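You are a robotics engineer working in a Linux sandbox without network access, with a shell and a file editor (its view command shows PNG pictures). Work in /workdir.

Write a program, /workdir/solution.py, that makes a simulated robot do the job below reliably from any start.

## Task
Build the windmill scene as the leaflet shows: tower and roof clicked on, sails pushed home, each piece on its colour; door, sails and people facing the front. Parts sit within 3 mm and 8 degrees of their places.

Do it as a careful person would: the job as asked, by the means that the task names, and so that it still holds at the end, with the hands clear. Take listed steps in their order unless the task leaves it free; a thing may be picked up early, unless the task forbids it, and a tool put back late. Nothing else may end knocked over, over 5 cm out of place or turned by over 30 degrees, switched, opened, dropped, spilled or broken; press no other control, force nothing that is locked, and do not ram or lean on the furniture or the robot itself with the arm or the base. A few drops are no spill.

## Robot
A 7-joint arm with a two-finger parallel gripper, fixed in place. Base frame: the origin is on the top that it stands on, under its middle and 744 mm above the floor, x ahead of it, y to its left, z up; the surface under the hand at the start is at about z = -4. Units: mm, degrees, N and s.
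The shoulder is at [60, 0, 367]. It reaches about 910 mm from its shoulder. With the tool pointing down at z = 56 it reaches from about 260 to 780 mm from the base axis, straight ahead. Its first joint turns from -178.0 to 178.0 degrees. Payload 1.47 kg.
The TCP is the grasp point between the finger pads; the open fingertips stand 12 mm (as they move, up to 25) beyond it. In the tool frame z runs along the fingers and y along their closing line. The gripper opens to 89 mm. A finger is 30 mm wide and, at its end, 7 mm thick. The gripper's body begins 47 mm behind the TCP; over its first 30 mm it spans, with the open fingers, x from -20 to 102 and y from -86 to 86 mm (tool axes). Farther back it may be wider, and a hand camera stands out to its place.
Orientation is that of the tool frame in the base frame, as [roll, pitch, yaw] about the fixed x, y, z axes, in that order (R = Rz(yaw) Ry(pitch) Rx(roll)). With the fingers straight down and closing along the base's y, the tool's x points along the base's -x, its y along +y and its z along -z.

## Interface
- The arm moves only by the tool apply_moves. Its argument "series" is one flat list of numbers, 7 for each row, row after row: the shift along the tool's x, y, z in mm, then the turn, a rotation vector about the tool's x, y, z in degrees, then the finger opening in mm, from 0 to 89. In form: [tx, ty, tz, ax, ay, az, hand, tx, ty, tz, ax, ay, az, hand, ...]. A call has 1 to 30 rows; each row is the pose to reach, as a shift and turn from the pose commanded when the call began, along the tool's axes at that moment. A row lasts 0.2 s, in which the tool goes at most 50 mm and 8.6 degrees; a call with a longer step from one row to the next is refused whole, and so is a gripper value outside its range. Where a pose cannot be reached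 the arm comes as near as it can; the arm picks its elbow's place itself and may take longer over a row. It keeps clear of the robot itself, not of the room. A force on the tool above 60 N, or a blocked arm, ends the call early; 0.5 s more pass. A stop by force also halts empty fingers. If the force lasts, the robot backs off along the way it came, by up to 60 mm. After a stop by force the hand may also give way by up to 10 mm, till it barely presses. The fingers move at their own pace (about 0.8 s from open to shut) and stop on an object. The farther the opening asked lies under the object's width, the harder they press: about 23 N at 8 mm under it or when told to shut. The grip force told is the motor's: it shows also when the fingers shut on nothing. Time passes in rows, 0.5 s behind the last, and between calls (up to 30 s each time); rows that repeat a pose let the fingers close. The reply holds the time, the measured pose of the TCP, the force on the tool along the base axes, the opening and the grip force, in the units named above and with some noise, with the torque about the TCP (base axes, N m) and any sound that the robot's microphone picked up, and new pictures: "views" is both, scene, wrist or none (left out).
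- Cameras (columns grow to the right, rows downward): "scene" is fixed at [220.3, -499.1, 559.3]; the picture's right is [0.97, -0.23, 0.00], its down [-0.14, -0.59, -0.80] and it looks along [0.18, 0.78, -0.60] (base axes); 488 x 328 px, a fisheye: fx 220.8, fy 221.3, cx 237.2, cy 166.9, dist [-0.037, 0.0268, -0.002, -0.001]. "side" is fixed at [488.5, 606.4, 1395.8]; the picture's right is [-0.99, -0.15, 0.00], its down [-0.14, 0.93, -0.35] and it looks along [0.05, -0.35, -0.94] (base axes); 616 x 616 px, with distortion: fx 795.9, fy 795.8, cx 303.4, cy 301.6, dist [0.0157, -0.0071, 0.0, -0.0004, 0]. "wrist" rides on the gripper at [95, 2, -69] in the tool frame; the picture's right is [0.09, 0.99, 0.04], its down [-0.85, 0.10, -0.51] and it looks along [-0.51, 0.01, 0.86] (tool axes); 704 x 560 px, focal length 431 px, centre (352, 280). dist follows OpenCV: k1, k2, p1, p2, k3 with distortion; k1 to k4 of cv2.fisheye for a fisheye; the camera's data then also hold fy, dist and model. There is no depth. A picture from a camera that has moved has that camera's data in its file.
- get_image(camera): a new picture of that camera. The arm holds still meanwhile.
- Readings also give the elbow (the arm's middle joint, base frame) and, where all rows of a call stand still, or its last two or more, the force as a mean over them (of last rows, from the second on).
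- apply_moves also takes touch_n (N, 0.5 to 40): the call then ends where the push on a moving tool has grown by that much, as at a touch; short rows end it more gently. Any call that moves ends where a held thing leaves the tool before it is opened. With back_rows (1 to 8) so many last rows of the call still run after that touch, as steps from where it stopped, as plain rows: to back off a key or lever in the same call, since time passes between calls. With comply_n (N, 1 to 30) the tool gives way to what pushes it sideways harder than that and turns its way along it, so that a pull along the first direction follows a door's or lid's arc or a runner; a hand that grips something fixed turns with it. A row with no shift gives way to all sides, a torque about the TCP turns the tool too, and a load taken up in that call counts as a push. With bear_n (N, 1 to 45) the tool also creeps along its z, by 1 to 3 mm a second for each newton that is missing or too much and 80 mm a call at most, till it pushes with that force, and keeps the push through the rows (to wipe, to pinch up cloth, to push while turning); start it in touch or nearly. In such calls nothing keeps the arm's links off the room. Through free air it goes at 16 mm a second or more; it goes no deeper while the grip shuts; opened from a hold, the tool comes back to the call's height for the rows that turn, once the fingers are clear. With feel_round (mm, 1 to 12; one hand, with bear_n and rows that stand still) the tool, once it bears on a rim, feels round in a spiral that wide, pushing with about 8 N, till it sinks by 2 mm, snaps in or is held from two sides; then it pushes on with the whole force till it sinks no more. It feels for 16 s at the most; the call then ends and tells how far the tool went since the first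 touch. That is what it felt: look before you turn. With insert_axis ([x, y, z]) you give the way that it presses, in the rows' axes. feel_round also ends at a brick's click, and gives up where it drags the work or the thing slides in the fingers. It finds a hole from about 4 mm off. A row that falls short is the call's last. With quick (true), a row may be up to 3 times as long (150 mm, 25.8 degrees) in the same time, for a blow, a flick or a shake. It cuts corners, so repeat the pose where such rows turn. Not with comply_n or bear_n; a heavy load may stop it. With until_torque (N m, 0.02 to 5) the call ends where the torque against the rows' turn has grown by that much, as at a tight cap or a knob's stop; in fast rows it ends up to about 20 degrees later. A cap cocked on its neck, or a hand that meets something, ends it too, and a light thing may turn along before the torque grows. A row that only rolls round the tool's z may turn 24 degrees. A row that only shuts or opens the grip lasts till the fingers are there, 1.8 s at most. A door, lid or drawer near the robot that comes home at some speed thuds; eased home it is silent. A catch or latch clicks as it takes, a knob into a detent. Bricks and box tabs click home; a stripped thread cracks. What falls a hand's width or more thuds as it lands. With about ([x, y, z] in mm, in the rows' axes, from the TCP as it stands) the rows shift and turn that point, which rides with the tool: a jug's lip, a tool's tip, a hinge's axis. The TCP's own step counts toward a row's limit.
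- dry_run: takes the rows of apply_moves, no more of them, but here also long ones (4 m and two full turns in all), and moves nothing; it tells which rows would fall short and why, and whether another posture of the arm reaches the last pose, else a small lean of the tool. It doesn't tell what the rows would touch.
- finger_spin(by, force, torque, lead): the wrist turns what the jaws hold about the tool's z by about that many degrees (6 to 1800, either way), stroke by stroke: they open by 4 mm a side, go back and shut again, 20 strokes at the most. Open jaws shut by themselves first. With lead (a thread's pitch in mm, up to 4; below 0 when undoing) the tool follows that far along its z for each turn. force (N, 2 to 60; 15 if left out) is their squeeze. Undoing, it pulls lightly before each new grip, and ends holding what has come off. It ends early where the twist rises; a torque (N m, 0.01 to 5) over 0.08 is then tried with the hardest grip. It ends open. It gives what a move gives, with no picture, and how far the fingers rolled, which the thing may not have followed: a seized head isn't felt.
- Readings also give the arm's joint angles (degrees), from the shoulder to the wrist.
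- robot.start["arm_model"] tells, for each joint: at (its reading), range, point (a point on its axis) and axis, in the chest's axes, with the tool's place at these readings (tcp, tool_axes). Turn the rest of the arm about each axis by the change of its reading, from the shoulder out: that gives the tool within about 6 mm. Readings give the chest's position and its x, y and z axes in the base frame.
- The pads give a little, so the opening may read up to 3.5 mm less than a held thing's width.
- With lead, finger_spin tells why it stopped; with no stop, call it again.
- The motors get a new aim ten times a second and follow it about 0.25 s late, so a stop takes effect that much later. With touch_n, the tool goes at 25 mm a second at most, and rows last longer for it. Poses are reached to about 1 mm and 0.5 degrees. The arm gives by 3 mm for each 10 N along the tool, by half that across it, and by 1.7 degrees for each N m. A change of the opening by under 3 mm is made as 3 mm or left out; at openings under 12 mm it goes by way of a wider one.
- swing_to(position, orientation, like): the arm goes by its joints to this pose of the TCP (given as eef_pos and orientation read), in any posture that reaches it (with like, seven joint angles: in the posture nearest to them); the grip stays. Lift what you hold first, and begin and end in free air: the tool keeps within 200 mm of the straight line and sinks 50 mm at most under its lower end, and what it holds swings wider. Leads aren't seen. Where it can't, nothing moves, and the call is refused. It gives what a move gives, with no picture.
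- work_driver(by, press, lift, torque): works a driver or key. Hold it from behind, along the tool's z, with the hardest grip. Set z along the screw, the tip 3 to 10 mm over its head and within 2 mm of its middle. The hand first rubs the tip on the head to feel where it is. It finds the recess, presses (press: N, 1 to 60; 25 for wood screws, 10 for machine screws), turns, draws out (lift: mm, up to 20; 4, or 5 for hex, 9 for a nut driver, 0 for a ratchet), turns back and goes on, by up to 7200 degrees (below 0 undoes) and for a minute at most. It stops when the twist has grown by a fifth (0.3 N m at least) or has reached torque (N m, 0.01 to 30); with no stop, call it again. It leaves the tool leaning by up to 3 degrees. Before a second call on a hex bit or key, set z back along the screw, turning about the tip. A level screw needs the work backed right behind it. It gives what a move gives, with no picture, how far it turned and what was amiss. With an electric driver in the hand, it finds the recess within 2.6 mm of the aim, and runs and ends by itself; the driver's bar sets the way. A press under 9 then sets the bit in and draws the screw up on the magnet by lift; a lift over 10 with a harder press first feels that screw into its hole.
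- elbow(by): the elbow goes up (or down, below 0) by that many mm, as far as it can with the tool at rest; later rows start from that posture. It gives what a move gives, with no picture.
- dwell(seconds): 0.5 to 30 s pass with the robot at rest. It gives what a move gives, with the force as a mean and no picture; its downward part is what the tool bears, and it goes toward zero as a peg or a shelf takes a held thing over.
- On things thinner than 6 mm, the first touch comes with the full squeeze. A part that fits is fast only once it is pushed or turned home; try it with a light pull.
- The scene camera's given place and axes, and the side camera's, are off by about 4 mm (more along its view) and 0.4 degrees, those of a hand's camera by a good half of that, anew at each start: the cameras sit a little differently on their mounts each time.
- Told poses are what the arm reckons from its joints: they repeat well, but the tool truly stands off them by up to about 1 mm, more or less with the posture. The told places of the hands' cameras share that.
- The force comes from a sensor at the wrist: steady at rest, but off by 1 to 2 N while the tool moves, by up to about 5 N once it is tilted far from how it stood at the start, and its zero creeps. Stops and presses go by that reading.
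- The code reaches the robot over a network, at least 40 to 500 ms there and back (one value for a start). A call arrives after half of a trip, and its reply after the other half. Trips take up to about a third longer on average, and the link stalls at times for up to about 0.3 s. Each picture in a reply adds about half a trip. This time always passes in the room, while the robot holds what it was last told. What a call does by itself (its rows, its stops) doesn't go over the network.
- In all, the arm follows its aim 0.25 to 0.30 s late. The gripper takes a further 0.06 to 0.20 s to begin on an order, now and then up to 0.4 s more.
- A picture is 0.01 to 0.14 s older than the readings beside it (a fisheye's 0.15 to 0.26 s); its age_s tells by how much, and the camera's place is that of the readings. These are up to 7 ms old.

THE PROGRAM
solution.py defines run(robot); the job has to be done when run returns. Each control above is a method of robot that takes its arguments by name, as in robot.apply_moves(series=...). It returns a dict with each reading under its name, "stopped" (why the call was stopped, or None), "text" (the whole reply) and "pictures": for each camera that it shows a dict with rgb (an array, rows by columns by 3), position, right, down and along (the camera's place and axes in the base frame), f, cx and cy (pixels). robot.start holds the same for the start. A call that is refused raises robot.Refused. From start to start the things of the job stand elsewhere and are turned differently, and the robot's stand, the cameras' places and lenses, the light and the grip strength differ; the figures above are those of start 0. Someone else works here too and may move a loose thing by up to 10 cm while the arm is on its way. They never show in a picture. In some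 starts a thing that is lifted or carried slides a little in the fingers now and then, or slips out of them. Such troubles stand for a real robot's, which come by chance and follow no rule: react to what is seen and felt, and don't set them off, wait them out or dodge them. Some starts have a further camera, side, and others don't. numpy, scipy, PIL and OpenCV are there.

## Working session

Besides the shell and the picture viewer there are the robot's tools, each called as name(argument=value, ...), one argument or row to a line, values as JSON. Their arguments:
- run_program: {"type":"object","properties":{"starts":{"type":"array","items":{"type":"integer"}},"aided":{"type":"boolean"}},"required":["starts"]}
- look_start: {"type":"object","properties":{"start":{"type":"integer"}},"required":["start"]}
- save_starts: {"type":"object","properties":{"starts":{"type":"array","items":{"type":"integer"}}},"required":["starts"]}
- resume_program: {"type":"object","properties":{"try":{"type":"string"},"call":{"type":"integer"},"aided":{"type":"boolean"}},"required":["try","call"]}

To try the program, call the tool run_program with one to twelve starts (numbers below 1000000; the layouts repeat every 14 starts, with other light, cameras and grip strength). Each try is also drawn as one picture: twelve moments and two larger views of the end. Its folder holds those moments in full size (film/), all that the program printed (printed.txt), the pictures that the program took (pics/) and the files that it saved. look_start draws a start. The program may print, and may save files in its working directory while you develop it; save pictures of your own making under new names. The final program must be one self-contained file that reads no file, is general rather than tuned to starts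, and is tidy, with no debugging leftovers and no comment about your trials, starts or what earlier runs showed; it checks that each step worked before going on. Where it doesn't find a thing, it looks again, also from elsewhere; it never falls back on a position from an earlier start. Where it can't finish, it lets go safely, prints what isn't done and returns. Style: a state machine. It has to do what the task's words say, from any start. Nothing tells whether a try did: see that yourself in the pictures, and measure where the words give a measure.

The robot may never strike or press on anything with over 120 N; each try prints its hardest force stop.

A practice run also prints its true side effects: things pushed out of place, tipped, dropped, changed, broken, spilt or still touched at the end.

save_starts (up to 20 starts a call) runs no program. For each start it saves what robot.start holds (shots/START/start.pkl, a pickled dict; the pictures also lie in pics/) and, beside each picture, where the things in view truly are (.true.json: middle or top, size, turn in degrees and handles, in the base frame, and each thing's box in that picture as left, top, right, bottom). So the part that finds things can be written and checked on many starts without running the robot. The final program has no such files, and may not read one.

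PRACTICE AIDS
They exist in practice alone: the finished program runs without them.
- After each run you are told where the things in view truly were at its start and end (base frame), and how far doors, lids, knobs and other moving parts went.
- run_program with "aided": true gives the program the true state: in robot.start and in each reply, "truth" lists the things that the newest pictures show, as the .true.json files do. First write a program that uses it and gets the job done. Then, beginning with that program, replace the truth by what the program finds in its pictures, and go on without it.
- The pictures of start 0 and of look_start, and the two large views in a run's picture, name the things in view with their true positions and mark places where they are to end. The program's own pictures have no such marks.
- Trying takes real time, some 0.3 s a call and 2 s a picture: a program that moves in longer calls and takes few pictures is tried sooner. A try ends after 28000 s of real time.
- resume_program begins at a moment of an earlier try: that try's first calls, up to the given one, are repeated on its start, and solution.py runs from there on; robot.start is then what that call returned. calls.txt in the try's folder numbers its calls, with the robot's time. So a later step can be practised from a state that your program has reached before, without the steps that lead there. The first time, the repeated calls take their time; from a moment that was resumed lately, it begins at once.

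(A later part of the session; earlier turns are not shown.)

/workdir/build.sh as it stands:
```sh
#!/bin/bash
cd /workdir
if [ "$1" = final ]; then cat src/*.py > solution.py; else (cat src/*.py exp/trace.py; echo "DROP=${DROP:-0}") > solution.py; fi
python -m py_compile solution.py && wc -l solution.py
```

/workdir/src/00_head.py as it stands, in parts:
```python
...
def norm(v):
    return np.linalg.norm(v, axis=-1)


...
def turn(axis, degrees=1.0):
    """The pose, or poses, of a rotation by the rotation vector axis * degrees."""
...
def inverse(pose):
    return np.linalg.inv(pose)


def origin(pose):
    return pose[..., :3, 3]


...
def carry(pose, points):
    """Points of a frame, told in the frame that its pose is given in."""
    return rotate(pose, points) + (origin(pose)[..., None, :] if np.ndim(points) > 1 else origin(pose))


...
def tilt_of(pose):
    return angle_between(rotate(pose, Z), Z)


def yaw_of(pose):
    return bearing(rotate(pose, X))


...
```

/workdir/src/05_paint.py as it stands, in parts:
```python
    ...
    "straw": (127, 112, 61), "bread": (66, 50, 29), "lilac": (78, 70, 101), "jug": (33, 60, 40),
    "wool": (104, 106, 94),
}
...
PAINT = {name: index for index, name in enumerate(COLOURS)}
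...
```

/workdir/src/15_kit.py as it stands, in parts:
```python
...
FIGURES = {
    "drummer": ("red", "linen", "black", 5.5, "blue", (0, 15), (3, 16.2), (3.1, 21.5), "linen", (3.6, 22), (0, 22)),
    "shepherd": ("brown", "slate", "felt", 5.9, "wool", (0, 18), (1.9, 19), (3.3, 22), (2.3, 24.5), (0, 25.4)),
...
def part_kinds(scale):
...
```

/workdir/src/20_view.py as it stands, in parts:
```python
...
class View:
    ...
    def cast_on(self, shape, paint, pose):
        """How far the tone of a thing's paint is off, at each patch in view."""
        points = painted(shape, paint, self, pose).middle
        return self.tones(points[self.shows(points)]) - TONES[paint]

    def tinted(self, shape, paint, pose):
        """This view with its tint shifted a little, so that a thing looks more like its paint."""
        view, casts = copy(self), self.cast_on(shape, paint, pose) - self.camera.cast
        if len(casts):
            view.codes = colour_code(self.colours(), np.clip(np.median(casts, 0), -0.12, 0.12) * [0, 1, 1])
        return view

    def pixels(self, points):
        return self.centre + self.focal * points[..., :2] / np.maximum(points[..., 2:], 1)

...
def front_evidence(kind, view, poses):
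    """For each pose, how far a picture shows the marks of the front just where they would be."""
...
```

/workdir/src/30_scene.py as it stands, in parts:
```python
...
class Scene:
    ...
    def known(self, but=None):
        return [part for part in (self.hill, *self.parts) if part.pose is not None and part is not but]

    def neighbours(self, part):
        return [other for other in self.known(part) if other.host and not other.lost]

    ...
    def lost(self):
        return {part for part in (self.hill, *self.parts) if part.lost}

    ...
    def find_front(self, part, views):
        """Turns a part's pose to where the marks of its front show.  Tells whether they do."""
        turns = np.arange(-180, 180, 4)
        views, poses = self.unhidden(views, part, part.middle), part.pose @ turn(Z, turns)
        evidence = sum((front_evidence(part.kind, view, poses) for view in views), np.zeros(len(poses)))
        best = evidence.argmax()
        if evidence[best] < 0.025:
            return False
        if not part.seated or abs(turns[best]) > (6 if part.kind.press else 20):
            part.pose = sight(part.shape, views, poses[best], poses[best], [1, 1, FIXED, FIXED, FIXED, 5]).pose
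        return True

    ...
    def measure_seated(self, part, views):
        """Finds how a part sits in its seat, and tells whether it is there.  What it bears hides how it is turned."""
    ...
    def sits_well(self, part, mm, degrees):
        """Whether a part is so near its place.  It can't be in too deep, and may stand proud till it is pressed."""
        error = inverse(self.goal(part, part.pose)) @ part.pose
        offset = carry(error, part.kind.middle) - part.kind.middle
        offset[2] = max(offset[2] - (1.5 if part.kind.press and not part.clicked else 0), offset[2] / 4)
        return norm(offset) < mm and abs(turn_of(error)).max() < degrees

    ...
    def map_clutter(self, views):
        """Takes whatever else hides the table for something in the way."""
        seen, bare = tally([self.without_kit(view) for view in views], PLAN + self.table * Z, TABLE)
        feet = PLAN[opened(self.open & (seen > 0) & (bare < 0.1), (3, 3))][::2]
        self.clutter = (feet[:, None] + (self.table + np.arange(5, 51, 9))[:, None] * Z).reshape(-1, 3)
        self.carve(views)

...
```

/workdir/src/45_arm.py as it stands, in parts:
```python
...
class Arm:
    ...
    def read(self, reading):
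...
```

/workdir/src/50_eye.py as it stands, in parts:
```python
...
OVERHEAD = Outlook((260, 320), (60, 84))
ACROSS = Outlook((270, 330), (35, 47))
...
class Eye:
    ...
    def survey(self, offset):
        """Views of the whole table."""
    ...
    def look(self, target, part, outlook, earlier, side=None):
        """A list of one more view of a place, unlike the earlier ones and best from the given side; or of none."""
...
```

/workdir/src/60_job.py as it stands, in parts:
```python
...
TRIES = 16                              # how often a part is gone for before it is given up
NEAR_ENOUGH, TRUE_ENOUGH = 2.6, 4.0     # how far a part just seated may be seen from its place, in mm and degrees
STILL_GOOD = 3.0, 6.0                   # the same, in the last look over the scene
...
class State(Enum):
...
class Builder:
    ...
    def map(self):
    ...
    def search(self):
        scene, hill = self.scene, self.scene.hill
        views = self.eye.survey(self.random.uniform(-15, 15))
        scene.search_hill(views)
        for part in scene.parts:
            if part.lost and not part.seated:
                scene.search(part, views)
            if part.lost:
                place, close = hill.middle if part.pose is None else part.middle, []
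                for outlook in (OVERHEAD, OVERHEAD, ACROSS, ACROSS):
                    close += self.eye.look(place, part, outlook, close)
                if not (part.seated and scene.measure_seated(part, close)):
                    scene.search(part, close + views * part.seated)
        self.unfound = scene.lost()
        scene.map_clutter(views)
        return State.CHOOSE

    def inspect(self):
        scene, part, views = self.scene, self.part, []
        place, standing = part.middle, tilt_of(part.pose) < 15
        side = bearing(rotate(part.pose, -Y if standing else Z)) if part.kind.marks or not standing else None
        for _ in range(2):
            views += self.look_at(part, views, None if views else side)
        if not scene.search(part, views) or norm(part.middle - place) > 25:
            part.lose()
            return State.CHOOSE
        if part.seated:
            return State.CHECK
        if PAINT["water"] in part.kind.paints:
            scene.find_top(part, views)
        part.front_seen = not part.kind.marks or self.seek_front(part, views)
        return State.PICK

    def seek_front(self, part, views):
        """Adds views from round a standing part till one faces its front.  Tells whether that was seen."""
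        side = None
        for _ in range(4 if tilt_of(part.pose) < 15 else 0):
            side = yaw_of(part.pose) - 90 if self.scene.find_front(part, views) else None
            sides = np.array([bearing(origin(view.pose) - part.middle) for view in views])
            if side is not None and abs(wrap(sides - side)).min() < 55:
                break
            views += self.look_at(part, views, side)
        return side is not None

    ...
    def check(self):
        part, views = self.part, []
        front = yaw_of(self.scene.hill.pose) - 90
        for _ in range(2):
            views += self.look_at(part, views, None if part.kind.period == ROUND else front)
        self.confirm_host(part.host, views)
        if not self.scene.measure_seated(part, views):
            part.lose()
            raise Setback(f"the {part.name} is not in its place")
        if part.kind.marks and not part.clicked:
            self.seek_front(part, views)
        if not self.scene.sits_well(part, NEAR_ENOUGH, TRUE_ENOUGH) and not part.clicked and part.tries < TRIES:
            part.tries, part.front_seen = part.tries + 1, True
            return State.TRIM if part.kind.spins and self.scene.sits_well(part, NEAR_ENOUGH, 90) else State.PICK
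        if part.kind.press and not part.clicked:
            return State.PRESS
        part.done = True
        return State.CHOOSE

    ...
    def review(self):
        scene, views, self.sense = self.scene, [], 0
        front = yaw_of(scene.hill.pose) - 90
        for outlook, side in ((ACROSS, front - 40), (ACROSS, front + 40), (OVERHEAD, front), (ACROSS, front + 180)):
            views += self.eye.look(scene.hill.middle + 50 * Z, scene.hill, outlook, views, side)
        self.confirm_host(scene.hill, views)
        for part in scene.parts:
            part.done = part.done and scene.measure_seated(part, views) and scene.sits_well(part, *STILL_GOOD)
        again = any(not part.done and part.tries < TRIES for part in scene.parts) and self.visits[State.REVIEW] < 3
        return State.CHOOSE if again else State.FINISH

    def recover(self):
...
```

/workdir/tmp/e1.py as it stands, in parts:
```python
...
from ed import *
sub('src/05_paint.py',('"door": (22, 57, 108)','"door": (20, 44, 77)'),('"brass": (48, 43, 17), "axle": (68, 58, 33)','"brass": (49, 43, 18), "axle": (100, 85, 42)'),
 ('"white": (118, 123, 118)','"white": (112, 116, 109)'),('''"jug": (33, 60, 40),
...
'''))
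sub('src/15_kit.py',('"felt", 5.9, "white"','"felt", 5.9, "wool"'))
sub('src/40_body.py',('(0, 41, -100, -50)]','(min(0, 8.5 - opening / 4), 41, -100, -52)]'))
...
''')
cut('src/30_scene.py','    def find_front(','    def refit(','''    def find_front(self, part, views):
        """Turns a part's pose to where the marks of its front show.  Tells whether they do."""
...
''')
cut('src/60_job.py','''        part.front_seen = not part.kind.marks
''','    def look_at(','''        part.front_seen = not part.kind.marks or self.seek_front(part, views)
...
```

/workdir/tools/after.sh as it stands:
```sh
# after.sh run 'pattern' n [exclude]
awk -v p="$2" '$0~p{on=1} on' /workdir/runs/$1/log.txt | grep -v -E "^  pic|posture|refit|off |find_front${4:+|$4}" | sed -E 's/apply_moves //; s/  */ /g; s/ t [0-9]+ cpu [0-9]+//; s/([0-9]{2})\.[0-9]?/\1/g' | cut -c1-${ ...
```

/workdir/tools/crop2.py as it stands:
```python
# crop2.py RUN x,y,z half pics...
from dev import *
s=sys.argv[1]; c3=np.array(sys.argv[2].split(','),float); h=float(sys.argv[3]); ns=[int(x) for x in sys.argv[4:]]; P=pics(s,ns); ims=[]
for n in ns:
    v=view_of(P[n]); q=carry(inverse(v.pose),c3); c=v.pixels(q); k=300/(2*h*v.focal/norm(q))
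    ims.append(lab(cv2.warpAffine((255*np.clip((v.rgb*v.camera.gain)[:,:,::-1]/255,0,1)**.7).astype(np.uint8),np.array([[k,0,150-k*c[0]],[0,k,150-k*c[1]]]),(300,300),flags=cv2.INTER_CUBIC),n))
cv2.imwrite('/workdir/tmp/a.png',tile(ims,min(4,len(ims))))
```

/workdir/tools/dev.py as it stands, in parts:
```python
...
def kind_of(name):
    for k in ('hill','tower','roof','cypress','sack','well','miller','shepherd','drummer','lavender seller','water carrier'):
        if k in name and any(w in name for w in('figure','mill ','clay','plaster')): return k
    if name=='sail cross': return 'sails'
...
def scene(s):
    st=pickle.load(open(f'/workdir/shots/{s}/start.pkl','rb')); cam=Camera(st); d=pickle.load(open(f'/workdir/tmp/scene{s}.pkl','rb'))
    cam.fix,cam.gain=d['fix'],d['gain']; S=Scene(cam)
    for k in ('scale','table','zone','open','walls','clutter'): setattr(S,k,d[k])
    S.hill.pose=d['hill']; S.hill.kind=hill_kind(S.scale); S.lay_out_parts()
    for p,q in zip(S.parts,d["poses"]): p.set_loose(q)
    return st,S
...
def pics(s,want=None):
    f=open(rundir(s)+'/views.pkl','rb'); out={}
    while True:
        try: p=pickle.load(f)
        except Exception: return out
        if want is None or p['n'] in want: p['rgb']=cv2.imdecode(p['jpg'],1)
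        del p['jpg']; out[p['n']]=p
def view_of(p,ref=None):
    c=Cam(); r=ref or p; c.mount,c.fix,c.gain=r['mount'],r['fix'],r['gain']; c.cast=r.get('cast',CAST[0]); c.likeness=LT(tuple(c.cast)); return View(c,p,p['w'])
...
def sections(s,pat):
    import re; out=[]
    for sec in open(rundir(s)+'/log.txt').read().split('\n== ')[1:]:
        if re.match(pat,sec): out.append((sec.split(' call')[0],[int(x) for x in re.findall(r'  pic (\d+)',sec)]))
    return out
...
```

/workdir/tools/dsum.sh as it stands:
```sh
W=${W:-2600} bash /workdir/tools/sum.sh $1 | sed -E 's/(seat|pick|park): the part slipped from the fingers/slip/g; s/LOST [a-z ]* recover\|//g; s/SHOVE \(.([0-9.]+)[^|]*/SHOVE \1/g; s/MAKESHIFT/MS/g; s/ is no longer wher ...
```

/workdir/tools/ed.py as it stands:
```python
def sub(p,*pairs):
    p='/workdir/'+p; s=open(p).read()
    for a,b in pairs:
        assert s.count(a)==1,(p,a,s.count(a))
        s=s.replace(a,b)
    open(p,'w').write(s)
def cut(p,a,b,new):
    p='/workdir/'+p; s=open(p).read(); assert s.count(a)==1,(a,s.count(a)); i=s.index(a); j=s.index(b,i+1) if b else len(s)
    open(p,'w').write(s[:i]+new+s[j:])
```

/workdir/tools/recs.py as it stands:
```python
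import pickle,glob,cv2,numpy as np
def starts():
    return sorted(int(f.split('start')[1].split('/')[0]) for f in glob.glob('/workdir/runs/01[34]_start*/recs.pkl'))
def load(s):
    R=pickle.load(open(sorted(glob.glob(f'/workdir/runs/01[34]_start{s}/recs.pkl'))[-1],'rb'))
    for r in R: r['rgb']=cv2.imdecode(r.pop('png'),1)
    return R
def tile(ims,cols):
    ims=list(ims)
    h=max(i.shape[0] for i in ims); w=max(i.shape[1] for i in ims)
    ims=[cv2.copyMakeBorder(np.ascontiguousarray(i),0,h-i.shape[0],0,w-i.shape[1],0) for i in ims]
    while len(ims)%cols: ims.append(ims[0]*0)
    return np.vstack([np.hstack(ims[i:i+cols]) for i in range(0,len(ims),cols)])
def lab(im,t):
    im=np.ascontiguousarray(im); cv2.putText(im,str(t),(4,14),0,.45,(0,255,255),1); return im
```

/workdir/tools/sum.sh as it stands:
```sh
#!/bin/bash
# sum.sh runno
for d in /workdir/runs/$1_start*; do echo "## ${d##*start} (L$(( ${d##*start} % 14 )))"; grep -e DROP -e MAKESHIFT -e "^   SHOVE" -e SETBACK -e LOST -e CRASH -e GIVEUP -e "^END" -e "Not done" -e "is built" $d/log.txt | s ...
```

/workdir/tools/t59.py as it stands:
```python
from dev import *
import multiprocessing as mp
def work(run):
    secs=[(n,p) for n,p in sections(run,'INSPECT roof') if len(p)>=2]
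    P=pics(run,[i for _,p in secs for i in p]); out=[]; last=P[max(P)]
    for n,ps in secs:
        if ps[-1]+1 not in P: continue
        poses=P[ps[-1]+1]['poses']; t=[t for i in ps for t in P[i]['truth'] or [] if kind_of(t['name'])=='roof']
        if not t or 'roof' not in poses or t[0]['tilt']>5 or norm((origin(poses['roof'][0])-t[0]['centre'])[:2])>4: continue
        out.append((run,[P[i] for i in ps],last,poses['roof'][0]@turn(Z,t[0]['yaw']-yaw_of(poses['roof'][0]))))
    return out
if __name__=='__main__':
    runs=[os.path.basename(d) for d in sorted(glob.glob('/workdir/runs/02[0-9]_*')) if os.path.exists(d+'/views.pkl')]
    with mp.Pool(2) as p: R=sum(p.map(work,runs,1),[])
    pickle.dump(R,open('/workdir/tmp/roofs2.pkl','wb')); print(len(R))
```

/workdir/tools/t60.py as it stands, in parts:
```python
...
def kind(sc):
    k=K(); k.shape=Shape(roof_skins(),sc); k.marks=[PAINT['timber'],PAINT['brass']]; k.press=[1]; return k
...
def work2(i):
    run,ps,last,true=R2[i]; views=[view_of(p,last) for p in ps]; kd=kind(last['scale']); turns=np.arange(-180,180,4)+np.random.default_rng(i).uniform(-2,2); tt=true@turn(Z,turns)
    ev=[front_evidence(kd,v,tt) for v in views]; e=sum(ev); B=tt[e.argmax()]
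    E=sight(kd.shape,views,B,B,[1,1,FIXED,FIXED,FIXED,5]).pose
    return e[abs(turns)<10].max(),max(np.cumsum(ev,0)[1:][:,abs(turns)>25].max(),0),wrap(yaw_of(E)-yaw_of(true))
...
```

```bash
cd /workdir/tools; python - <<'E'
import pickle,numpy as np
R=pickle.load(open('/workdir/tmp/t50.pkl','rb'))
for name in dict.fromkeys(r[1] for r in R): print(name,np.sort([r[6] for r in R if r[1]==name])[:4].round(3))
E
sed -i "s#runs/02\[0-9\]_\*#runs/0[23][0-9]_*#" t59.py; python t59.py; cat > t62.py <<'E'
import sys; sys.argv=['', '49,43,18']
from t60 import *
F=np.array([work2(i) for i in range(len(R2))]); print(np.sort(F[:,0])[:14].round(3).tolist(),np.sort(F[:,1])[-5:].round(3).tolist())
rows=[[],[]]
for i in np.argsort(-F[:,1])[:3]:
  run,ps,last,true=R2[i]; sc=last['scale']; print(run,F[i])
  for p in ps[:2]:
    v=view_of(p,last).tinted(kind(sc).shape,PAINT['timber'],true)
    q=carry(inverse(v.pose)@true,30*Z); c=v.pixels(q); k=240/(2*45*v.focal/norm(q)); A=np.array([[k,0,120-k*c[0]],[0,k,120-k*c[1]]])
    rows[0].append(cv2.warpAffine((255*np.clip((v.rgb*v.camera.gain)[:,:,::-1]/150,0,1)**.7).astype(np.uint8),A,(240,240),flags=cv2.INTER_CUBIC))
    rows[1].append(cv2.warpAffine(np.uint8(255*np.stack([v.camera.likeness[PAINT[n]][v.codes] for n in ('table','brass','timber')],-1)),A,(240,240)))
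cv2.imwrite('/workdir/tmp/a.png',np.vstack([np.hstack(r) for r in rows]))
E
python t62.py; grep -E "^== .* roof|roof.*ERR|SITS roof|snap|pic 3[0-9]" ../runs/030_start48/log.txt | sed -n 4,34p | cut -c1-130
```

```text
tower [0.262 0.283 0.323 0.327]
roof [0.083 0.115 0.116 0.14 ]
drummer [-0.001  0.007  0.012  0.018]
shepherd [0.053 0.103 0.103 0.112]
water carrier [0.125 0.196 0.209 0.211]
lavender seller [0.113 0.188 0.203 0.205]
miller [0.032 0.047 0.051 0.068]
78
[-0.055, -0.016, -0.01, -0.008, 0.0, 0.0, 0.04, 0.063, 0.074, 0.087, 0.089, 0.089, 0.103, 0.105] [0.005, 0.007, 0.011, 0.021, 0.06]
030_start48 [   0.      0.06 -103.63]
027_start45 [ 0.    0.02 73.06]
021_start84 [0.26 0.01 1.  ]
== INSPECT roof call 122 t 193 cpu 22
  pic 31 call 126 [287.2 761.4 168.1] az 120 el 44
  pic 32 call 129 [468.8 551.2 138.3] az -40 el 32
   search roof 2 True [0.51, 0.5, 0.5, 0.49] [350.7 649.4  42. ]  ERR [0.7 0.4 2. ] yaw -144.8 tilt 0.0/0
   find_front roof 2 q 0.50 [ 0.1  0.  -0. ] [-0.   0.   0.6]  ERR [0.6 0.3 2. ] yaw -108.2 tilt 0.0/0
== PICK roof call 129 t 200 cpu 23
  pic 33 call 133 [267.8 604.6 178.8] az -157 el 49
   confirm_place roof 1 q 0.56 [0.9 0.1 0. ] [ 0. -0. -0.]  ERR [1.6 0.4 2. ] yaw -108.2 tilt 0.0/0
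== SEAT roof call 138 t 211 cpu 24
  pic 34 call 141 [175.4 329.  310.4] az 169 el 49
   measure_load roof 1 q 0.55 [ 0.  -0.   1.7] [ 0.  -0.7  0.4]  ERR [ 0.7 -0.3  3.8] yaw -107.8 tilt 0.5/0
  pic 35 call 143 [174.4 329.1 242.5] az 168 el 49
   measure_load roof 1 q 0.51 [ 0.  0. -0.] [ 0.  -0.1  0.3]  ERR [0.2 0.1 3.9] yaw -107.9 tilt 0.1/1
== CHECK roof call 148 t 224 cpu 24
  pic 36 call 151 [294.8 470.6 269. ] az 80 el 32
  pic 37 call 153 [125.  370.8 269.4] az 160 el 32
   measure_seated roof 2 True 0.48  ERR [ 0.3 -0.6  2.4] yaw -107.9 tilt 0.6/0
   find_front roof 2 q 0.52 [-0.  0.  0.] [-0.   0.   0.9]  ERR [ 0.3 -0.6  2.4] yaw 1.0 tilt 0.6/0
   SITS roof False [ 0.4 -0.2  2.4] [  0.   -0.6 109.3]
== PICK roof call 153 t 229 cpu 25
  pic 38 call 156 [246.2 411.6 310.6] az 98 el 49
   confirm_place roof 1 q 0.62 [ 0.3 -0.4  0. ] [-0. -0.  0.]  ERR [ 0.5 -0.9  2.4] yaw 1.0 tilt 0.6/0
== SEAT roof call 161 t 239 cpu 26
  pic 39 call 163 [362.4 310.9 308.2] az -11 el 50
   measure_load roof 1 q 0.62 [-0.  -0.1  0.9] [-0.  -0.7  0.1]  ERR [-0.  -0.5  3.5] yaw 0.9 tilt 0.7/0
   measure_load roof 1 q 0.62 [-0.  0. -0.] [-0.  -0.   0.2]  ERR [ 0.3 -0.3  3. ] yaw 1.1 tilt 0.2/0
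== CHECK roof call 172 t 254 cpu 26
   measure_seated roof 2 True 0.51  ERR [ 1.1 -0.4  2.2] yaw 0.2 tilt 0.5/0
   SITS roof True [-0.3  0.   1.9] [-0.3 -0.3 -0.5]
== PRESS roof call 177 t 259 cpu 26
   refit roof 1 q 0.59 [-0.5  0.2 -0.3] [-0. -0. -0.]  ERR [ 1.8 -1.2  2.5] yaw 0.3 tilt 0.0/0
```

View /workdir/tmp/a.png

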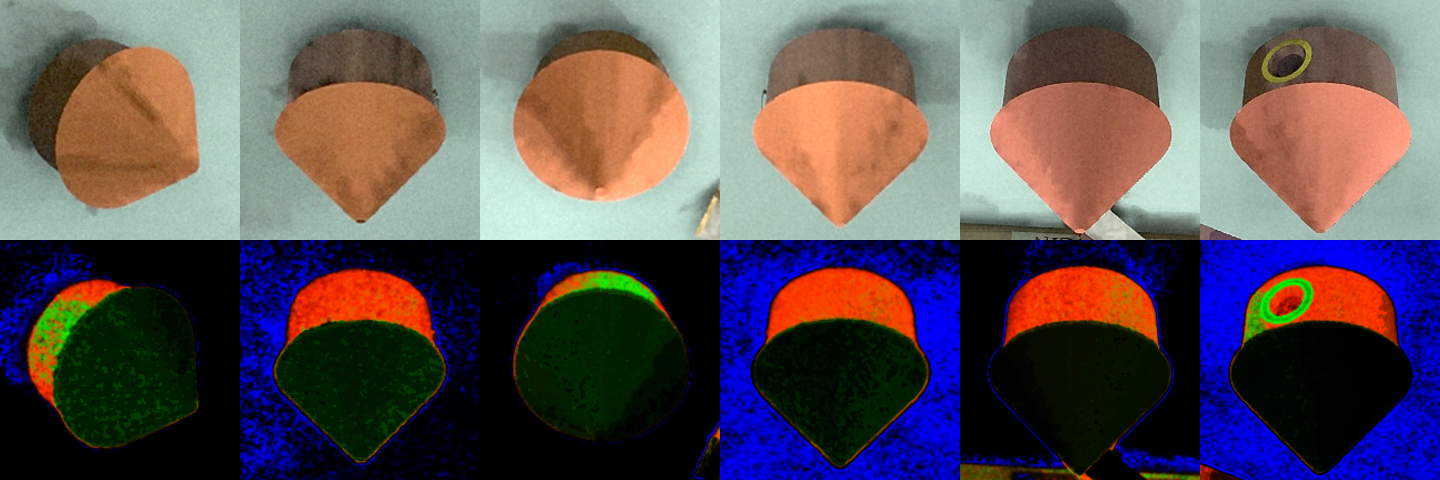

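```bash
cd /workdir; python - <<'E'
import sys; sys.path.insert(0,'tools')
from ed import *
sub('src/60_job.py',("""        if part.kind.marks and not part.clicked:
            self.seek_front(part, views)
        if not self.scene.sits_well(part, NEAR_ENOUGH, TRUE_ENOUGH) and not part.clicked and part.tries < TRIES:
            part.tries, part.front_seen = part.tries + 1, True
""","""        part.front_seen = part.clicked or self.seek_front(part, views) or not part.kind.press
        good = part.clicked or (part.front_seen and self.scene.sits_well(part, NEAR_ENOUGH, TRUE_ENOUGH))
        if not good and part.tries < TRIES:
            part.tries += 1
"""),("""part.front_seen = not part.kind.marks or self.seek_front(part, views)""","""part.front_seen = self.seek_front(part, views)"""),
("""        side = None
        for _ in range(4 if tilt_of(part.pose) < 15 else 0):""","""        if not part.kind.marks:
            return True
        side = None
        for _ in range(4 if tilt_of(part.pose) < 15 else 0):"""),
("till one faces its front.  Tells whether that was seen.","till one faces its front.  Tells whether its turn is known."))
E
cd tools; cat > t63.py <<'E'
# cache of figures standing, with true turn
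from dev import *
import multiprocessing as mp
cv2.setNumThreads(1)
def work(run):
    secs=[(n,p) for n,p in sections(run,'CHECK|INSPECT') if len(p)>=2 and n.split(' ',1)[1] in ('drummer','miller','shepherd')]
    P=pics(run,[i for _,p in secs for i in p]); out=[]; last=P[max(P)]; K=part_kinds(last['scale'])
    for n,ps in secs:
        name=n.split(' ',1)[1]; k=K[name]
        if ps[-1]+1 not in P: continue
        poses=P[ps[-1]+1]['poses']; t=[t for i in ps for t in P[i]['truth'] or [] if kind_of(t['name'])==name]
        if not t or name not in poses or t[0]['tilt']>5 or norm((origin(poses[name][0])-t[0]['centre'])[:2])>5: continue
        true=poses[name][0]@turn(Z,t[0]['yaw']-yaw_of(poses[name][0])); V=[view_of(P[i],last) for i in ps]
        c=np.vstack([v.cast_on(k.shape,k.marks[1],true) for v in V])-V[0].camera.cast
        turns=np.arange(-180,180,8)+4; ev=[front_evidence(k,v,true@turn(Z,turns)) for v in V]
        out.append((run,n,len(ps),np.median(c,0) if len(c)>10 else None,sum(ev)[abs(turns)<15].max(),np.cumsum(ev,0)[1:][:,abs(turns)>60].max(),np.max([abs(turns[e.argmax()])*(e.max()>0.025) for e in np.cumsum(ev,0)[1:]])))
    return out
if __name__=='__main__':
    runs=[os.path.basename(d) for d in sorted(glob.glob('/workdir/runs/02[235]_*')+glob.glob('/workdir/runs/030_*'))]
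    with mp.Pool(2) as p: R=sum(p.map(work,runs,1),[])
    for n in sorted({r[1] for r in R}):
        L=[r for r in R if r[1]==n]; c=np.array([r[3] for r in L if r[3] is not None])
        print(n,len(L),'views',np.bincount([r[2] for r in L])[2:],'off',np.median(c,0),c.std(0),'true',np.sort([r[4] for r in L])[[0,1,3,len(L)//2]].round(3).tolist(),'false',np.sort([r[5] for r in L])[-2:].round(3).tolist(),'err',np.sort([r[6] for r in L])[-3:])
E
python t63.py
```

```text
CHECK drummer 34 views [27  0  0  0  7] off [-0.37  0.22 -0.25] [0.17 0.09 0.1 ] true [-0.011, -0.001, 0.009, 0.054] false [0.0, 0.0] err [8 8 8]
CHECK miller 34 views [34] off [-0.16  0.03 -0.11] [0.16 0.03 0.07] true [0.001, 0.028, 0.038, 0.149] false [0.025, 0.028] err [ 8  8 16]
CHECK shepherd 33 views [32  0  0  0  1] off [-0.2   0.03 -0.01] [0.14 0.01 0.04] true [0.013, 0.053, 0.078, 0.133] false [0.036, 0.043] err [0 0 0]
INSPECT drummer 34 views [31  0  1  0  2] off [-0.22  0.1  -0.13] [0.19 0.07 0.09] true [0.01, 0.026, 0.03, 0.062] false [-0.005, -0.005] err [8 8 8]
INSPECT miller 33 views [30  1  1  0  1] off [ 0.05  0.01 -0.06] [0.22 0.07 0.13] true [0.039, 0.052, 0.06, 0.088] false [0.0, 0.006] err [8 8 8]
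INSPECT shepherd 32 views [31  1] off [-0.1  -0.01  0.05] [0.18 0.01 0.02] true [0.068, 0.071, 0.085, 0.108] false [0.016, 0.018] err [8 8 8]
```

```bash
cd /workdir; grep -n "front_seen = part.clicked" src/60_job.py; python - <<'E'
import sys; sys.path.insert(0,'tools')
from ed import *
sub('src/05_paint.py',('"wool": (104, 106, 94),','"wool": (104, 106, 94), "drum": (20, 31, 55),'))
sub('src/15_kit.py',('5.5, "blue", (0, 15)','5.5, "drum", (0, 15)'))
E
cd tools; sed -i "s/in ('drummer','miller','shepherd')/in sys.argv[1:]/" t63.py; python t63.py drummer
```

```text
370:        part.front_seen = part.clicked or self.seek_front(part, views) or not part.kind.press
CHECK drummer 34 views [27  0  0  0  7] off [-0.08  0.08 -0.04] [0.16 0.09 0.08] true [0.042, 0.073, 0.079, 0.115] false [0.0, 0.015] err [8 8 8]
INSPECT drummer 34 views [31  0  1  0  2] off [ 0.02 -0.    0.04] [0.17 0.07 0.08] true [0.01, 0.016, 0.034, 0.066] false [-0.008, -0.007] err [8 8 8]
```

```bash
cd /workdir; python - <<'E'
import sys; sys.path.insert(0,'tools')
from ed import *
if '0.05 / (1 + part.tries)' not in open('src/30_scene.py').read():
    sub('src/30_scene.py',("if evidence[best] < 0.025:","if evidence[best] < 0.05 / (1 + part.tries):"))
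E
bash tools/after.sh 029_start45 'DROP drummer' 48 'apply|^ *[0-9]' | cut -c1-150; DROP=0.25 ./build.sh
```

```text
 DROP drummer [527 -17 171]
SETBACK seat: the part slipped from the fingers
== RECOVER drummer call 1579
 LOST drummer recover
== SEARCH drummer call 1582
 search drummer 12 False [0.58, 0.58, 0.28, 0.27] [528 -17 56] ERR [-11 94 50] yaw -53 tilt 0.0/92
 search drummer 4 True [0.55, 0.54, 0.29, 0.26] [ 542 -113 5.2] ERR [-0. 0.2 0.2] yaw -1.6 tilt 91/92
== INSPECT drummer call 1618
 search drummer 2 True [0.52, 0.52, 0.51, 0.43] [ 542 -114 5.5] ERR [-0.2 -0.2 0.6] yaw -1.7 tilt 91/92
== PICK drummer call 1628
 grip none
 grip none
== SHOVE drummer call 1628
 SHOVE ('12', array([572, -90, 20]), 0, array([-26, -15, 0.]))
 gripped 0.0 of 28
 confirm_place drummer 1 q 0.59 [ 0.4 0.6 -0. ] [0. 0. 0.] ERR [0.2 0.4 0.6] yaw -1.7 tilt 91/92
== INSPECT drummer call 1637
 search drummer 2 True [0.66, 0.29, 0.29, 0.23] [ 527 -124 5.2] ERR [-0.4 -0.2 0.3] yaw -1.1 tilt 91/92
== PICK drummer call 1643
 grip none
 grip none
== SHOVE drummer call 1643
 SHOVE ('16', array([ 559, -106, 20]), 0, array([-15, -26, 0.]))
 gripped 0.0 of 28
 confirm_place drummer 1 q 0.49 [ 0.3 0.4 -0. ] [-0. 0. -0.] ERR [-0.1 0.2 0.3] yaw -1.1 tilt 91/92
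== INSPECT drummer call 1651
 search drummer 2 False [0.28, 0.27, 0.25, 0.24] [ 512 -150 5.1] ERR [ -4.1 -21 0.2] yaw 18 tilt 91/92
 LOST drummer inspect
== SEARCH drummer call 1660
 search drummer 12 False [0.64, 0.63, 0.63, 0.3] [ 512 -150 5.1] ERR [ -4.1 -21 0.2] yaw 18 tilt 91/92
 search drummer 4 False [0.24, 0.22, 0.16, 0.16] [ 512 -150 5.1] ERR [ -4.1 -21 0.2] yaw 18 tilt 91/92
== SEARCH drummer call 1698
 search drummer 12 False [0.58, 0.58, 0.45, 0.31] [ 512 -150 5.1] ERR [ -4.1 -21 0.2] yaw 18 tilt 91/92
 search drummer 4 False [0.25, 0.24, 0.17, 0.16] [ 512 -150 5.1] ERR [ -4.1 -21 0.2] yaw 18 tilt 91/92
== SEARCH drummer call 1734
 search drummer 14 False [0.66, 0.66, 0.6, 0.31] [ 512 -150 5.1] ERR [ -4.1 -21 0.2] yaw 18 tilt 91/92
 search drummer 4 False [0.24, 0.23, 0.17, 0.16] [ 512 -150 5.1] ERR [ -4.1 -21 0.2] yaw 18 tilt 91/92
== SEARCH drummer call 1777
 search drummer 12 False [0.61, 0.61, 0.59, 0.33] [ 512 -150 5.1] ERR [ -4.1 -21 0.2] yaw 18 tilt 91/92
 search drummer 4 False [0.3, 0.24, 0.15, 0.15] [ 512 -150 5.1] ERR [ -4.1 -21 0.2] yaw 18 tilt 91/92
== SEARCH drummer call 1813
 search drummer 12 False [0.61, 0.61, 0.59, 0.3] [ 512 -150 5.1] ERR [ -4.1 -21 0.2] yaw 18 tilt 91/92
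 search drummer 4 False [0.25, 0.25, 0.19, 0.16] [ 512 -150 5.1] ERR [ -4.1 -21 0.2] yaw 18 tilt 91/92
== SEARCH drummer call 1850
 search drummer 12 True [0.61, 0.58, 0.58, 0.45] [873 447 2.8] ERR [356 576 -1.8] yaw 92 tilt 118/92
== INSPECT drummer call 1875
 search drummer 2 False [0.24, 0.21, 0.16, 0.15] [873 447 2.8] ERR [356 576 -1.8] yaw 92 tilt 118/92
 LOST drummer inspect
2299 solution.py
```

```bash
cd /workdir; N=$(grep -E "^  pic" runs/029_start45/log.txt | awk '$4>1651 && $4<=1660 || $4>1690 && $4<=1698 {print $2}' | xargs); echo $N; grep -A3 "INSPECT sack" runs/029_start45/log.txt | grep search | cut -c1-150; cd tools; python crop2.py 029_start45 515,-128,4 90 $(echo $N | cut -d' ' -f1-4)
```

```text
269 270 284 285 286
   search sack 2 True [0.51, 0.51, 0.28, 0.25] [ 487.6 -146.6   15.3]  ERR [-0.4 -0.6  0.2] yaw 0.0 tilt 0.0/0
   search sack 2 True [0.55, 0.55, 0.52, 0.52] [ 487.8 -146.3   15.4]  ERR [-0.2 -0.3  0.2] yaw 0.0 tilt 0.0/0
```

View /workdir/tmp/a.png

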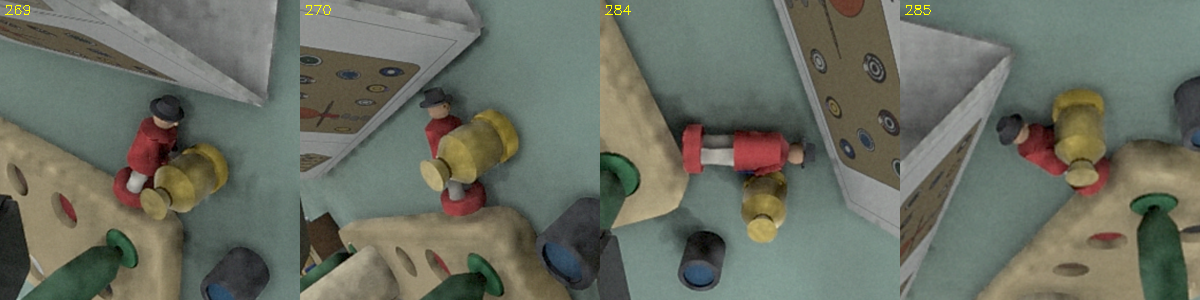

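```bash
cd /workdir; python - <<'E'
import sys; sys.path.insert(0,'tools')
from ed import *
sub('src/60_job.py',("""            if part.lost:
                place, close = hill.middle if part.pose is None else part.middle, []
                for outlook in (OVERHEAD, OVERHEAD, ACROSS, ACROSS):
                    close += self.eye.look(place, part, outlook, close)
                if not (part.seated and scene.measure_seated(part, close)):
                    scene.search(part, close + views * part.seated)
        self.unfound = scene.lost()
        scene.map_clutter(views)
        return State.CHOOSE
""","""            if part.lost:
                self.search_closely(part, views)
        self.unfound = scene.lost()
        scene.map_clutter(views)
        return State.CHOOSE

    def search_closely(self, part, survey):
        \"\"\"Looks round the place where a part was last known to be.  The loose parts there may have moved too.\"\"\"
        scene, views = self.scene, []
        place = scene.hill.middle if part.pose is None else part.middle
        for outlook in (OVERHEAD, OVERHEAD, ACROSS, ACROSS):
            views += self.eye.look(place, part, outlook, views)
        for other in scene.neighbours(part):
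            if not other.seated and norm(other.middle - place) < 80:
                scene.search(other, views)
        if not (part.seated and scene.measure_seated(part, views)):
            scene.search(part, views + survey * part.seated)
"""),("""        scene, hill = self.scene, self.scene.hill
        views = self.eye.survey(""","""        scene, views = self.scene, self.eye.survey("""),
("""            part.done = part.done and scene.measure_seated(part, views) and scene.sits_well(part, *STILL_GOOD)
        again = any(not part.done and part.tries < TRIES for part in scene.parts) and self.visits[State.REVIEW] < 3
""","""            part.done = part.done and scene.measure_seated(part, views) and scene.sits_well(part, *STILL_GOOD)
            part.tries = min(part.tries, TRIES - 5)
        again = self.visits[State.REVIEW] < 4 and not all(part.done for part in scene.parts)
"""))
E
DROP=0.2 ./build.sh
```

```text
2307 solution.py
```

run_program(
  starts=[52,53,54,55,56,57],
  aided=true,
)

```text
start 52: the program ran to its end; ended at 1396 s after 905 calls; force stops 0; side effects: none; picture: runs/031_start52/film.png
truly, at the start (base frame, mm): plaster hill middle [507.0, 115.0, 5.0], turned -134.0 degrees; sail cross middle [707.0, 325.0, 38.0], turned -35.0 degrees; clay cypress middle [367.0, -129.0, 50.0], turned -148.0 degrees; clay cypress middle [197.0, -151.0, 50.0], turned -115.0 degrees; brown shepherd figure middle [289.0, -24.0, 30.0], turned -92.0 degrees; red drummer figure middle [321.0, -99.0, 30.0], turned 88.0 degrees; clay well middle [255.0, 69.0, 8.0], turned 79.0 degrees; clay sack middle [507.0, -231.0, 16.0], turned 46.0 degrees; white miller figure middle [213.0, -51.0, 30.0], turned -58.0 degrees; purple lavender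 seller figure middle [340.0, -173.0, 30.0], turned -90.0 degrees; blue water carrier figure middle [430.0, -172.0, 30.0], turned 147.0 degrees; mill tower middle [465.0, 298.0, 21.0], turned -160.0 degrees; mill roof middle [554.0, 440.0, 28.0], turned -113.0 degrees; sail holder middle [707.0, 325.0, 16.0], turned -113.0 degrees; leaflet middle [674.0, -26.0, 122.0], turned -133.0 degrees
truly, at the end (base frame, mm): plaster hill middle [507.0, 114.0, 5.0], turned -134.0 degrees; sail cross middle [559.0, 153.0, 146.0], turned -3.0 degrees; clay cypress middle [445.0, -23.0, 67.0], turned 35.0 degrees; clay cypress middle [642.0, 179.0, 67.0], turned -30.0 degrees; brown shepherd figure middle [529.0, 67.0, 47.0], turned -135.0 degrees; red drummer figure middle [486.0, 23.0, 47.0], turned -136.0 degrees; clay well middle [426.0, 34.0, 26.0], turned 170.0 degrees; clay sack middle [570.0, 250.0, 34.0], turned -124.0 degrees; white miller figure middle [456.0, 138.0, 47.0], turned -134.0 degrees; purple lavender seller figure middle [413.0, 94.0, 47.0], turned -136.0 degrees; blue water carrier figure middle [371.0, 51.0, 47.0], turned -135.0 degrees; mill tower middle [577.0, 135.0, 69.0], turned -134.0 degrees; mill roof middle [577.0, 135.0, 157.0], turned -137.0 degrees

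start 53: the program ran to its end; ended at 1545 s after 856 calls; force stops 0; side effects: none; picture: runs/031_start53/film.png
truly, at the start (base frame, mm): plaster hill middle [198.0, 460.0, 12.0], turned 15.0 degrees; sail cross middle [398.0, 734.0, 32.0], turned -10.0 degrees; clay cypress middle [143.0, 315.0, 58.0], turned -117.0 degrees; clay cypress middle [447.0, 39.0, 58.0], turned -57.0 degrees; brown shepherd figure middle [417.0, 198.0, 37.0], turned 112.0 degrees; red drummer figure middle [377.0, 263.0, 37.0], turned 46.0 degrees; clay well middle [330.0, 158.0, 15.0], turned 120.0 degrees; clay sack middle [280.0, 187.0, 23.0], turned -120.0 degrees; white miller figure middle [160.0, 100.0, 37.0], turned -69.0 degrees; purple lavender seller figure middle [350.0, 308.0, 37.0], turned 23.0 degrees; blue water carrier figure middle [409.0, 318.0, 37.0], turned -135.0 degrees; mill tower middle [192.0, 632.0, 28.0], turned -166.0 degrees; mill roof middle [117.0, 764.0, 35.0], turned 63.0 degrees
truly, at the end (base frame, mm): plaster hill middle [198.0, 461.0, 12.0], turned 15.0 degrees; sail cross middle [134.0, 453.0, 155.0], turned -164.0 degrees; clay cypress middle [323.0, 548.0, 75.0], turned -165.0 degrees; clay cypress middle [46.0, 473.0, 75.0], turned 89.0 degrees; brown shepherd figure middle [204.0, 515.0, 55.0], turned 15.0 degrees; red drummer figure middle [263.0, 530.0, 55.0], turned 12.0 degrees; clay well middle [310.0, 489.0, 33.0], turned 25.0 degrees; clay sack middle [73.0, 373.0, 41.0], turned -165.0 degrees; white miller figure middle [230.0, 413.0, 55.0], turned 15.0 degrees; purple lavender seller figure middle [291.0, 430.0, 55.0], turned 15.0 degrees; blue water carrier figure middle [351.0, 446.0, 55.0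], turned 17.0 degrees; mill tower middle [126.0, 479.0, 77.0], turned 14.0 degrees; mill roof middle [126.0, 479.0, 166.0], turned 16.0 degrees

start 54: the program ran to its end; ended at 1547 s after 865 calls; force stops 0; side effects: none; picture: runs/031_start54/film.png
truly, at the start (base frame, mm): plaster hill middle [359.0, 396.0, 4.0], turned -95.0 degrees; sail cross middle [432.0, 713.0, 35.0], turned -29.0 degrees; clay cypress middle [419.0, 52.0, 47.0], turned -73.0 degrees; clay cypress middle [435.0, 97.0, 47.0], turned -85.0 degrees; brown shepherd figure middle [553.0, 96.0, 27.0], turned -178.0 degrees; red drummer figure middle [294.0, 53.0, 27.0], turned -157.0 degrees; clay well middle [377.0, -21.0, 7.0], turned -29.0 degrees; clay sack middle [359.0, 139.0, 15.0], turned -128.0 degrees; white miller figure middle [257.0, 24.0, 27.0], turned -127.0 degrees; purple lavender seller figure middle [406.0, 191.0, 27.0], turned -159.0 degrees; blue water carrier figure middle [470.0, 362.0, 27.0], turned 96.0 degrees; mill tower middle [180.0, 386.0, 19.0], turned 27.0 degrees; mill roof middle [194.0, 497.0, 26.0], turned -38.0 degrees
truly, at the end (base frame, mm): plaster hill middle [359.0, 396.0, 4.0], turned -95.0 degrees; sail cross middle [374.0, 456.0, 138.0], turned 84.0 degrees; clay cypress middle [420.0, 526.0, 63.0], turned 7.0 degrees; clay cypress middle [395.0, 258.0, 63.0], turned -92.0 degrees; brown shepherd figure middle [404.0, 374.0, 44.0], turned -95.0 degrees; red drummer figure middle [399.0, 316.0, 44.0], turned -96.0 degrees; clay well middle [348.0, 287.0, 23.0], turned -128.0 degrees; clay sack middle [324.0, 536.0, 31.0], turned -45.0 degrees; white miller figure middle [307.0, 384.0, 44.0], turned -95.0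 degrees; purple lavender seller figure middle [302.0, 325.0, 44.0], turned -95.0 degrees; blue water carrier figure middle [297.0, 266.0, 44.0], turned -95.0 degrees; mill tower middle [399.0, 454.0, 65.0], turned -95.0 degrees; mill roof middle [399.0, 454.0, 149.0], turned -95.0 degrees

start 55: the program ran to its end; ended at 2280 s after 1040 calls; force stops 0; side effects: none; picture: runs/031_start55/film.png
truly, at the start (base frame, mm): plaster hill middle [310.0, 337.0, 6.0], turned -91.0 degrees; sail cross middle [392.0, 656.0, 32.0], turned -179.0 degrees; clay cypress middle [338.0, 29.0, 53.0], turned -65.0 degrees; clay cypress middle [478.0, 54.0, 53.0], turned -54.0 degrees; brown shepherd figure middle [262.0, -82.0, 32.0], turned 27.0 degrees; red drummer figure middle [413.0, 98.0, 32.0], turned 15.0 degrees; clay well middle [441.0, 287.0, 9.0], turned -30.0 degrees; clay sack middle [309.0, -62.0, 18.0], turned -3.0 degrees; white miller figure middle [182.0, 40.0, 32.0], turned 138.0 degrees; purple lavender seller figure middle [464.0, -25.0, 32.0], turned -74.0 degrees; blue water carrier figure middle [395.0, -43.0, 32.0], turned 121.0 degrees; mill tower middle [98.0, 421.0, 23.0], turned 113.0 degrees; mill roof middle [221.0, 576.0, 30.0], turned -6.0 degrees; leaflet middle [568.0, 336.0, 130.0], turned -88.0 degrees
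truly, at the end (base frame, mm): plaster hill middle [310.0, 337.0, 6.0], turned -91.0 degrees; sail cross middle [321.0, 403.0, 153.0], turned -132.0 degrees; clay cypress middle [365.0, 484.0, 71.0], turned -75.0 degrees; clay cypress middle [363.0, 189.0, 71.0], turned -153.0 degrees; brown shepherd figure middle [362.0, 318.0, 50.0], turned -91.0 degrees; red drummer figure middle [361.0, 254.0, 50.0], turned -89.0 degrees; clay well middle [452.0, 417.0, 7.0], turned 177.0 degrees; clay sack middle [258.0, 485.0, 36.0], turned 174.0 degrees; white miller figure middle [255.0, 319.0, 50.0], turned -92.0 degrees; purple lavender seller figure middle [254.0, 254.0, 50.0], turned -91.0 degrees; blue water carrier figure middle [100.0, 111.0, 6.0], turned 1.0 degrees; mill tower middle [348.0, 403.0, 73.0], turned -91.0 degrees; mill roof middle [348.0, 403.0, 165.0], turned -90.0 degrees

start 56: the program ran to its end; ended at 2652 s after 1456 calls; force stops 0; side effects: none; picture: runs/031_start56/film.png
truly, at the start (base frame, mm): plaster hill middle [598.0, 98.0, 9.0], turned -137.0 degrees; sail cross middle [844.0, 283.0, 44.0], turned 41.0 degrees; clay cypress middle [428.0, -306.0, 57.0], turned -134.0 degrees; clay cypress middle [387.0, -175.0, 57.0], turned -144.0 degrees; brown shepherd figure middle [601.0, -93.0, 35.0], turned 136.0 degrees; red drummer figure middle [171.0, -75.0, 35.0], turned -166.0 degrees; clay well middle [402.0, 190.0, 13.0], turned 133.0 degrees; clay sack middle [432.0, -157.0, 21.0], turned 162.0 degrees; white miller figure middle [444.0, -77.0, 35.0], turned -90.0 degrees; purple lavender seller figure middle [504.0, 199.0, 35.0], turned 127.0 degrees; blue water carrier figure middle [450.0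, 278.0, 35.0], turned 103.0 degrees; mill tower middle [573.0, 319.0, 27.0], turned -135.0 degrees; mill roof middle [507.0, 424.0, 34.0], turned 27.0 degrees; leaflet middle [759.0, -130.0, 136.0], turned -138.0 degrees
truly, at the end (base frame, mm): plaster hill middle [599.0, 98.0, 9.0], turned -137.0 degrees; sail cross middle [392.0, -133.0, 35.0], turned -68.0 degrees; clay cypress middle [744.0, 162.0, 75.0], turned -33.0 degrees; clay cypress middle [527.0, -44.0, 75.0], turned -116.0 degrees; brown shepherd figure middle [621.0, 47.0, 54.0], turned -137.0 degrees; red drummer figure middle [573.0, 2.0, 54.0], turned -136.0 degrees; clay well middle [510.0, 16.0, 31.0], turned -39.0 degrees; clay sack middle [670.0, 241.0, 40.0], turned -6.0 degrees; white miller figure middle [546.0, 126.0, 54.0], turned -137.0 degrees; purple lavender seller figure middle [499.0, 81.0, 54.0], turned -136.0 degrees; blue water carrier figure middle [452.0, 36.0, 54.0], turned -136.0 degrees; mill tower middle [673.0, 117.0, 77.0], turned -137.0 degrees; mill roof middle [673.0, 117.0, 170.0], turned -137.0 degrees

start 57: the program ran to its end; ended at 1089 s after 684 calls; force stops 0; side effects: none; picture: runs/031_start57/film.png
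truly, at the start (base frame, mm): plaster hill middle [381.0, 226.0, 6.0], turned -23.0 degrees; sail cross middle [855.0, 177.0, 28.0], turned -26.0 degrees; clay cypress middle [208.0, -233.0, 47.0], turned -119.0 degrees; clay cypress middle [219.0, 62.0, 47.0], turned -137.0 degrees; brown shepherd figure middle [524.0, 44.0, 28.0], turned -129.0 degrees; red drummer figure middle [243.0, -127.0, 28.0], turned -108.0 degrees; clay well middle [393.0, -145.0, 9.0], turned -161.0 degrees; clay sack middle [197.0, -74.0, 16.0], turned -126.0 degrees; white miller figure middle [483.0, -289.0, 28.0], turned 166.0 degrees; purple lavender seller figure middle [302.0, -137.0, 28.0], turned 111.0 degrees; blue water carrier figure middle [296.0, 53.0, 28.0], turned -48.0 degrees; mill tower middle [567.0, 352.0, 21.0], turned -171.0 degrees; mill roof middle [544.0, 502.0, 27.0], turned -94.0 degrees; leaflet middle [655.0, -91.0, 131.0], turned -137.0 degrees
truly, at the end (base frame, mm): plaster hill middle [382.0, 228.0, 6.0], turned -24.0 degrees; sail cross middle [333.0, 259.0, 134.0], turned 155.0 degrees; clay cypress middle [518.0, 218.0, 63.0], turned 17.0 degrees; clay cypress middle [284.0, 322.0, 63.0], turned -30.0 degrees; brown shepherd figure middle [416.0, 263.0, 44.0], turned -24.0 degrees; red drummer figure middle [467.0, 240.0, 44.0], turned -24.0 degrees; clay well middle [477.0, 185.0, 25.0], turned -35.0 degrees; clay sack middle [247.0, 237.0, 32.0], turned 131.0 degrees; white miller figure middle [378.0, 178.0, 44.0], turned -24.0 degrees; purple lavender seller figure middle [430.0, 155.0, 44.0], turned -25.0 degrees; blue water carrier figure middle [480.0, 133.0, 44.0], turned -24.0 degrees; mill tower middle [343.0, 281.0, 64.0], turned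 -24.0 degrees; mill roof middle [343.0, 281.0, 144.0], turned -24.0 degrees
```

```bash
cd /workdir; bash tools/dsum.sh 031 | grep -v '^$' | cut -c1-900
```

```text
## 52 (L10)
DROP left cypress [657 188 157]|slip|MS 90 cost 12|seat: no clear way for the arm|DROP right cypress [ 397. -135 201]|slip|DROP drummer [488 24 171. ]|slip|DROP water carrier [371 50 171. ]|slip|The scene is built.|END calls [904, 208] t 1090 cpu 116|
## 53 (L11)
DROP roof [125 476 261]|slip|LOST shepherd watch|LOST drummer watch|MS 75 cost 11|MS 90 cost 14|DROP water carrier [349 447 178]|slip|MS 90 cost 11|The scene is built.|END calls [854, 183] t 1178 cpu 112|
## 54 (L12)
DROP roof [398 453 245. ]|slip|MS 150 cost 11|MS 105 cost 9|DROP sack [315 339 240]|slip|DROP well [405 -23 176]|slip|MS 120 cost 19|The scene is built.|END calls [864, 191] t 1146 cpu 107|
## 55 (L13)
DROP right cypress [367 193 166]|slip|LOST hill confirm_host|seat: the hill gone|DROP well [447 288 124]|slip|SHOVE 9|shove: the well gone|SHOVE 14|LOST well inspect|pick: the well gone|SHOVE 17|SHOVE 16|SHOVE 14|shove: the well gone|SHOVE 18|SHOVE 16|SHOVE False|shove: no room to get at the well|DROP water carrier [256. 193. 175]|slip|SHOVE 27|SHOVE 28|SHOVE False|shove: no room to get at the water carrier|SHOVE False|shove: no room to get at the water carrier|SHOVE False|shove: no room to get at the water carrier|SHOVE False|shove: no room to get at the well|SHOVE 34|SHOVE False|shove: no room to get at the water carrier|SHOVE False|shove: no room to get at the well|SHOVE False|shove: no room to get at the water carrier|SHOVE False|shove: no room to get at the well|SHOVE False|shove: no room to get at the water carrier|Not done: well, water carrier.|END calls [1037, 247] t 2149 cpu 774
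## 56 (L0)
DROP sails [828 286 223]|slip|MS 105 cost 17|pick: the way was not free: stopped in row 9: the force on the tool changed by as much as was asked; the comma|MS 105 cost 16|pick: the way was not free: stopped in row 9: the force on the tool changed by as much as was asked; the comma|MS 105 cost 16|pick: the way was not free: stopped in row 8: the force on the tool changed by as much as was asked; the comma|MS 105 cost 13|pick: the way was not free: stopped in row 9: the force on the tool changed by as much as was asked; the comma|MS 120 cost 13|MS 120 cost 10|MS 135 cost 10|MS 120 cost 10|slip|2 MS 135 cost 11|MS 120 cost 10|DROP left cypress [740 177 165]|slip|DROP right cypress [ 391 -172 151]|slip|DROP miller [446 -78. 161]|slip|MS 120 cost 10|MS 120 cost 9|MS 105 cost 10|MS 120 cost 10|MS 120 cost 9|slip|MS 120 cost 10|MS 105 cost 10|MS 120 cost 10|MS 135 cost 10|MS 120 cost 10|3 MS 12
## 57 (L1)
LOST sails inspect|DROP drummer [465 243 168]|slip|MS 90e cost 14|The scene is built.|END calls [670, 153] t 813 cpu 69|
```

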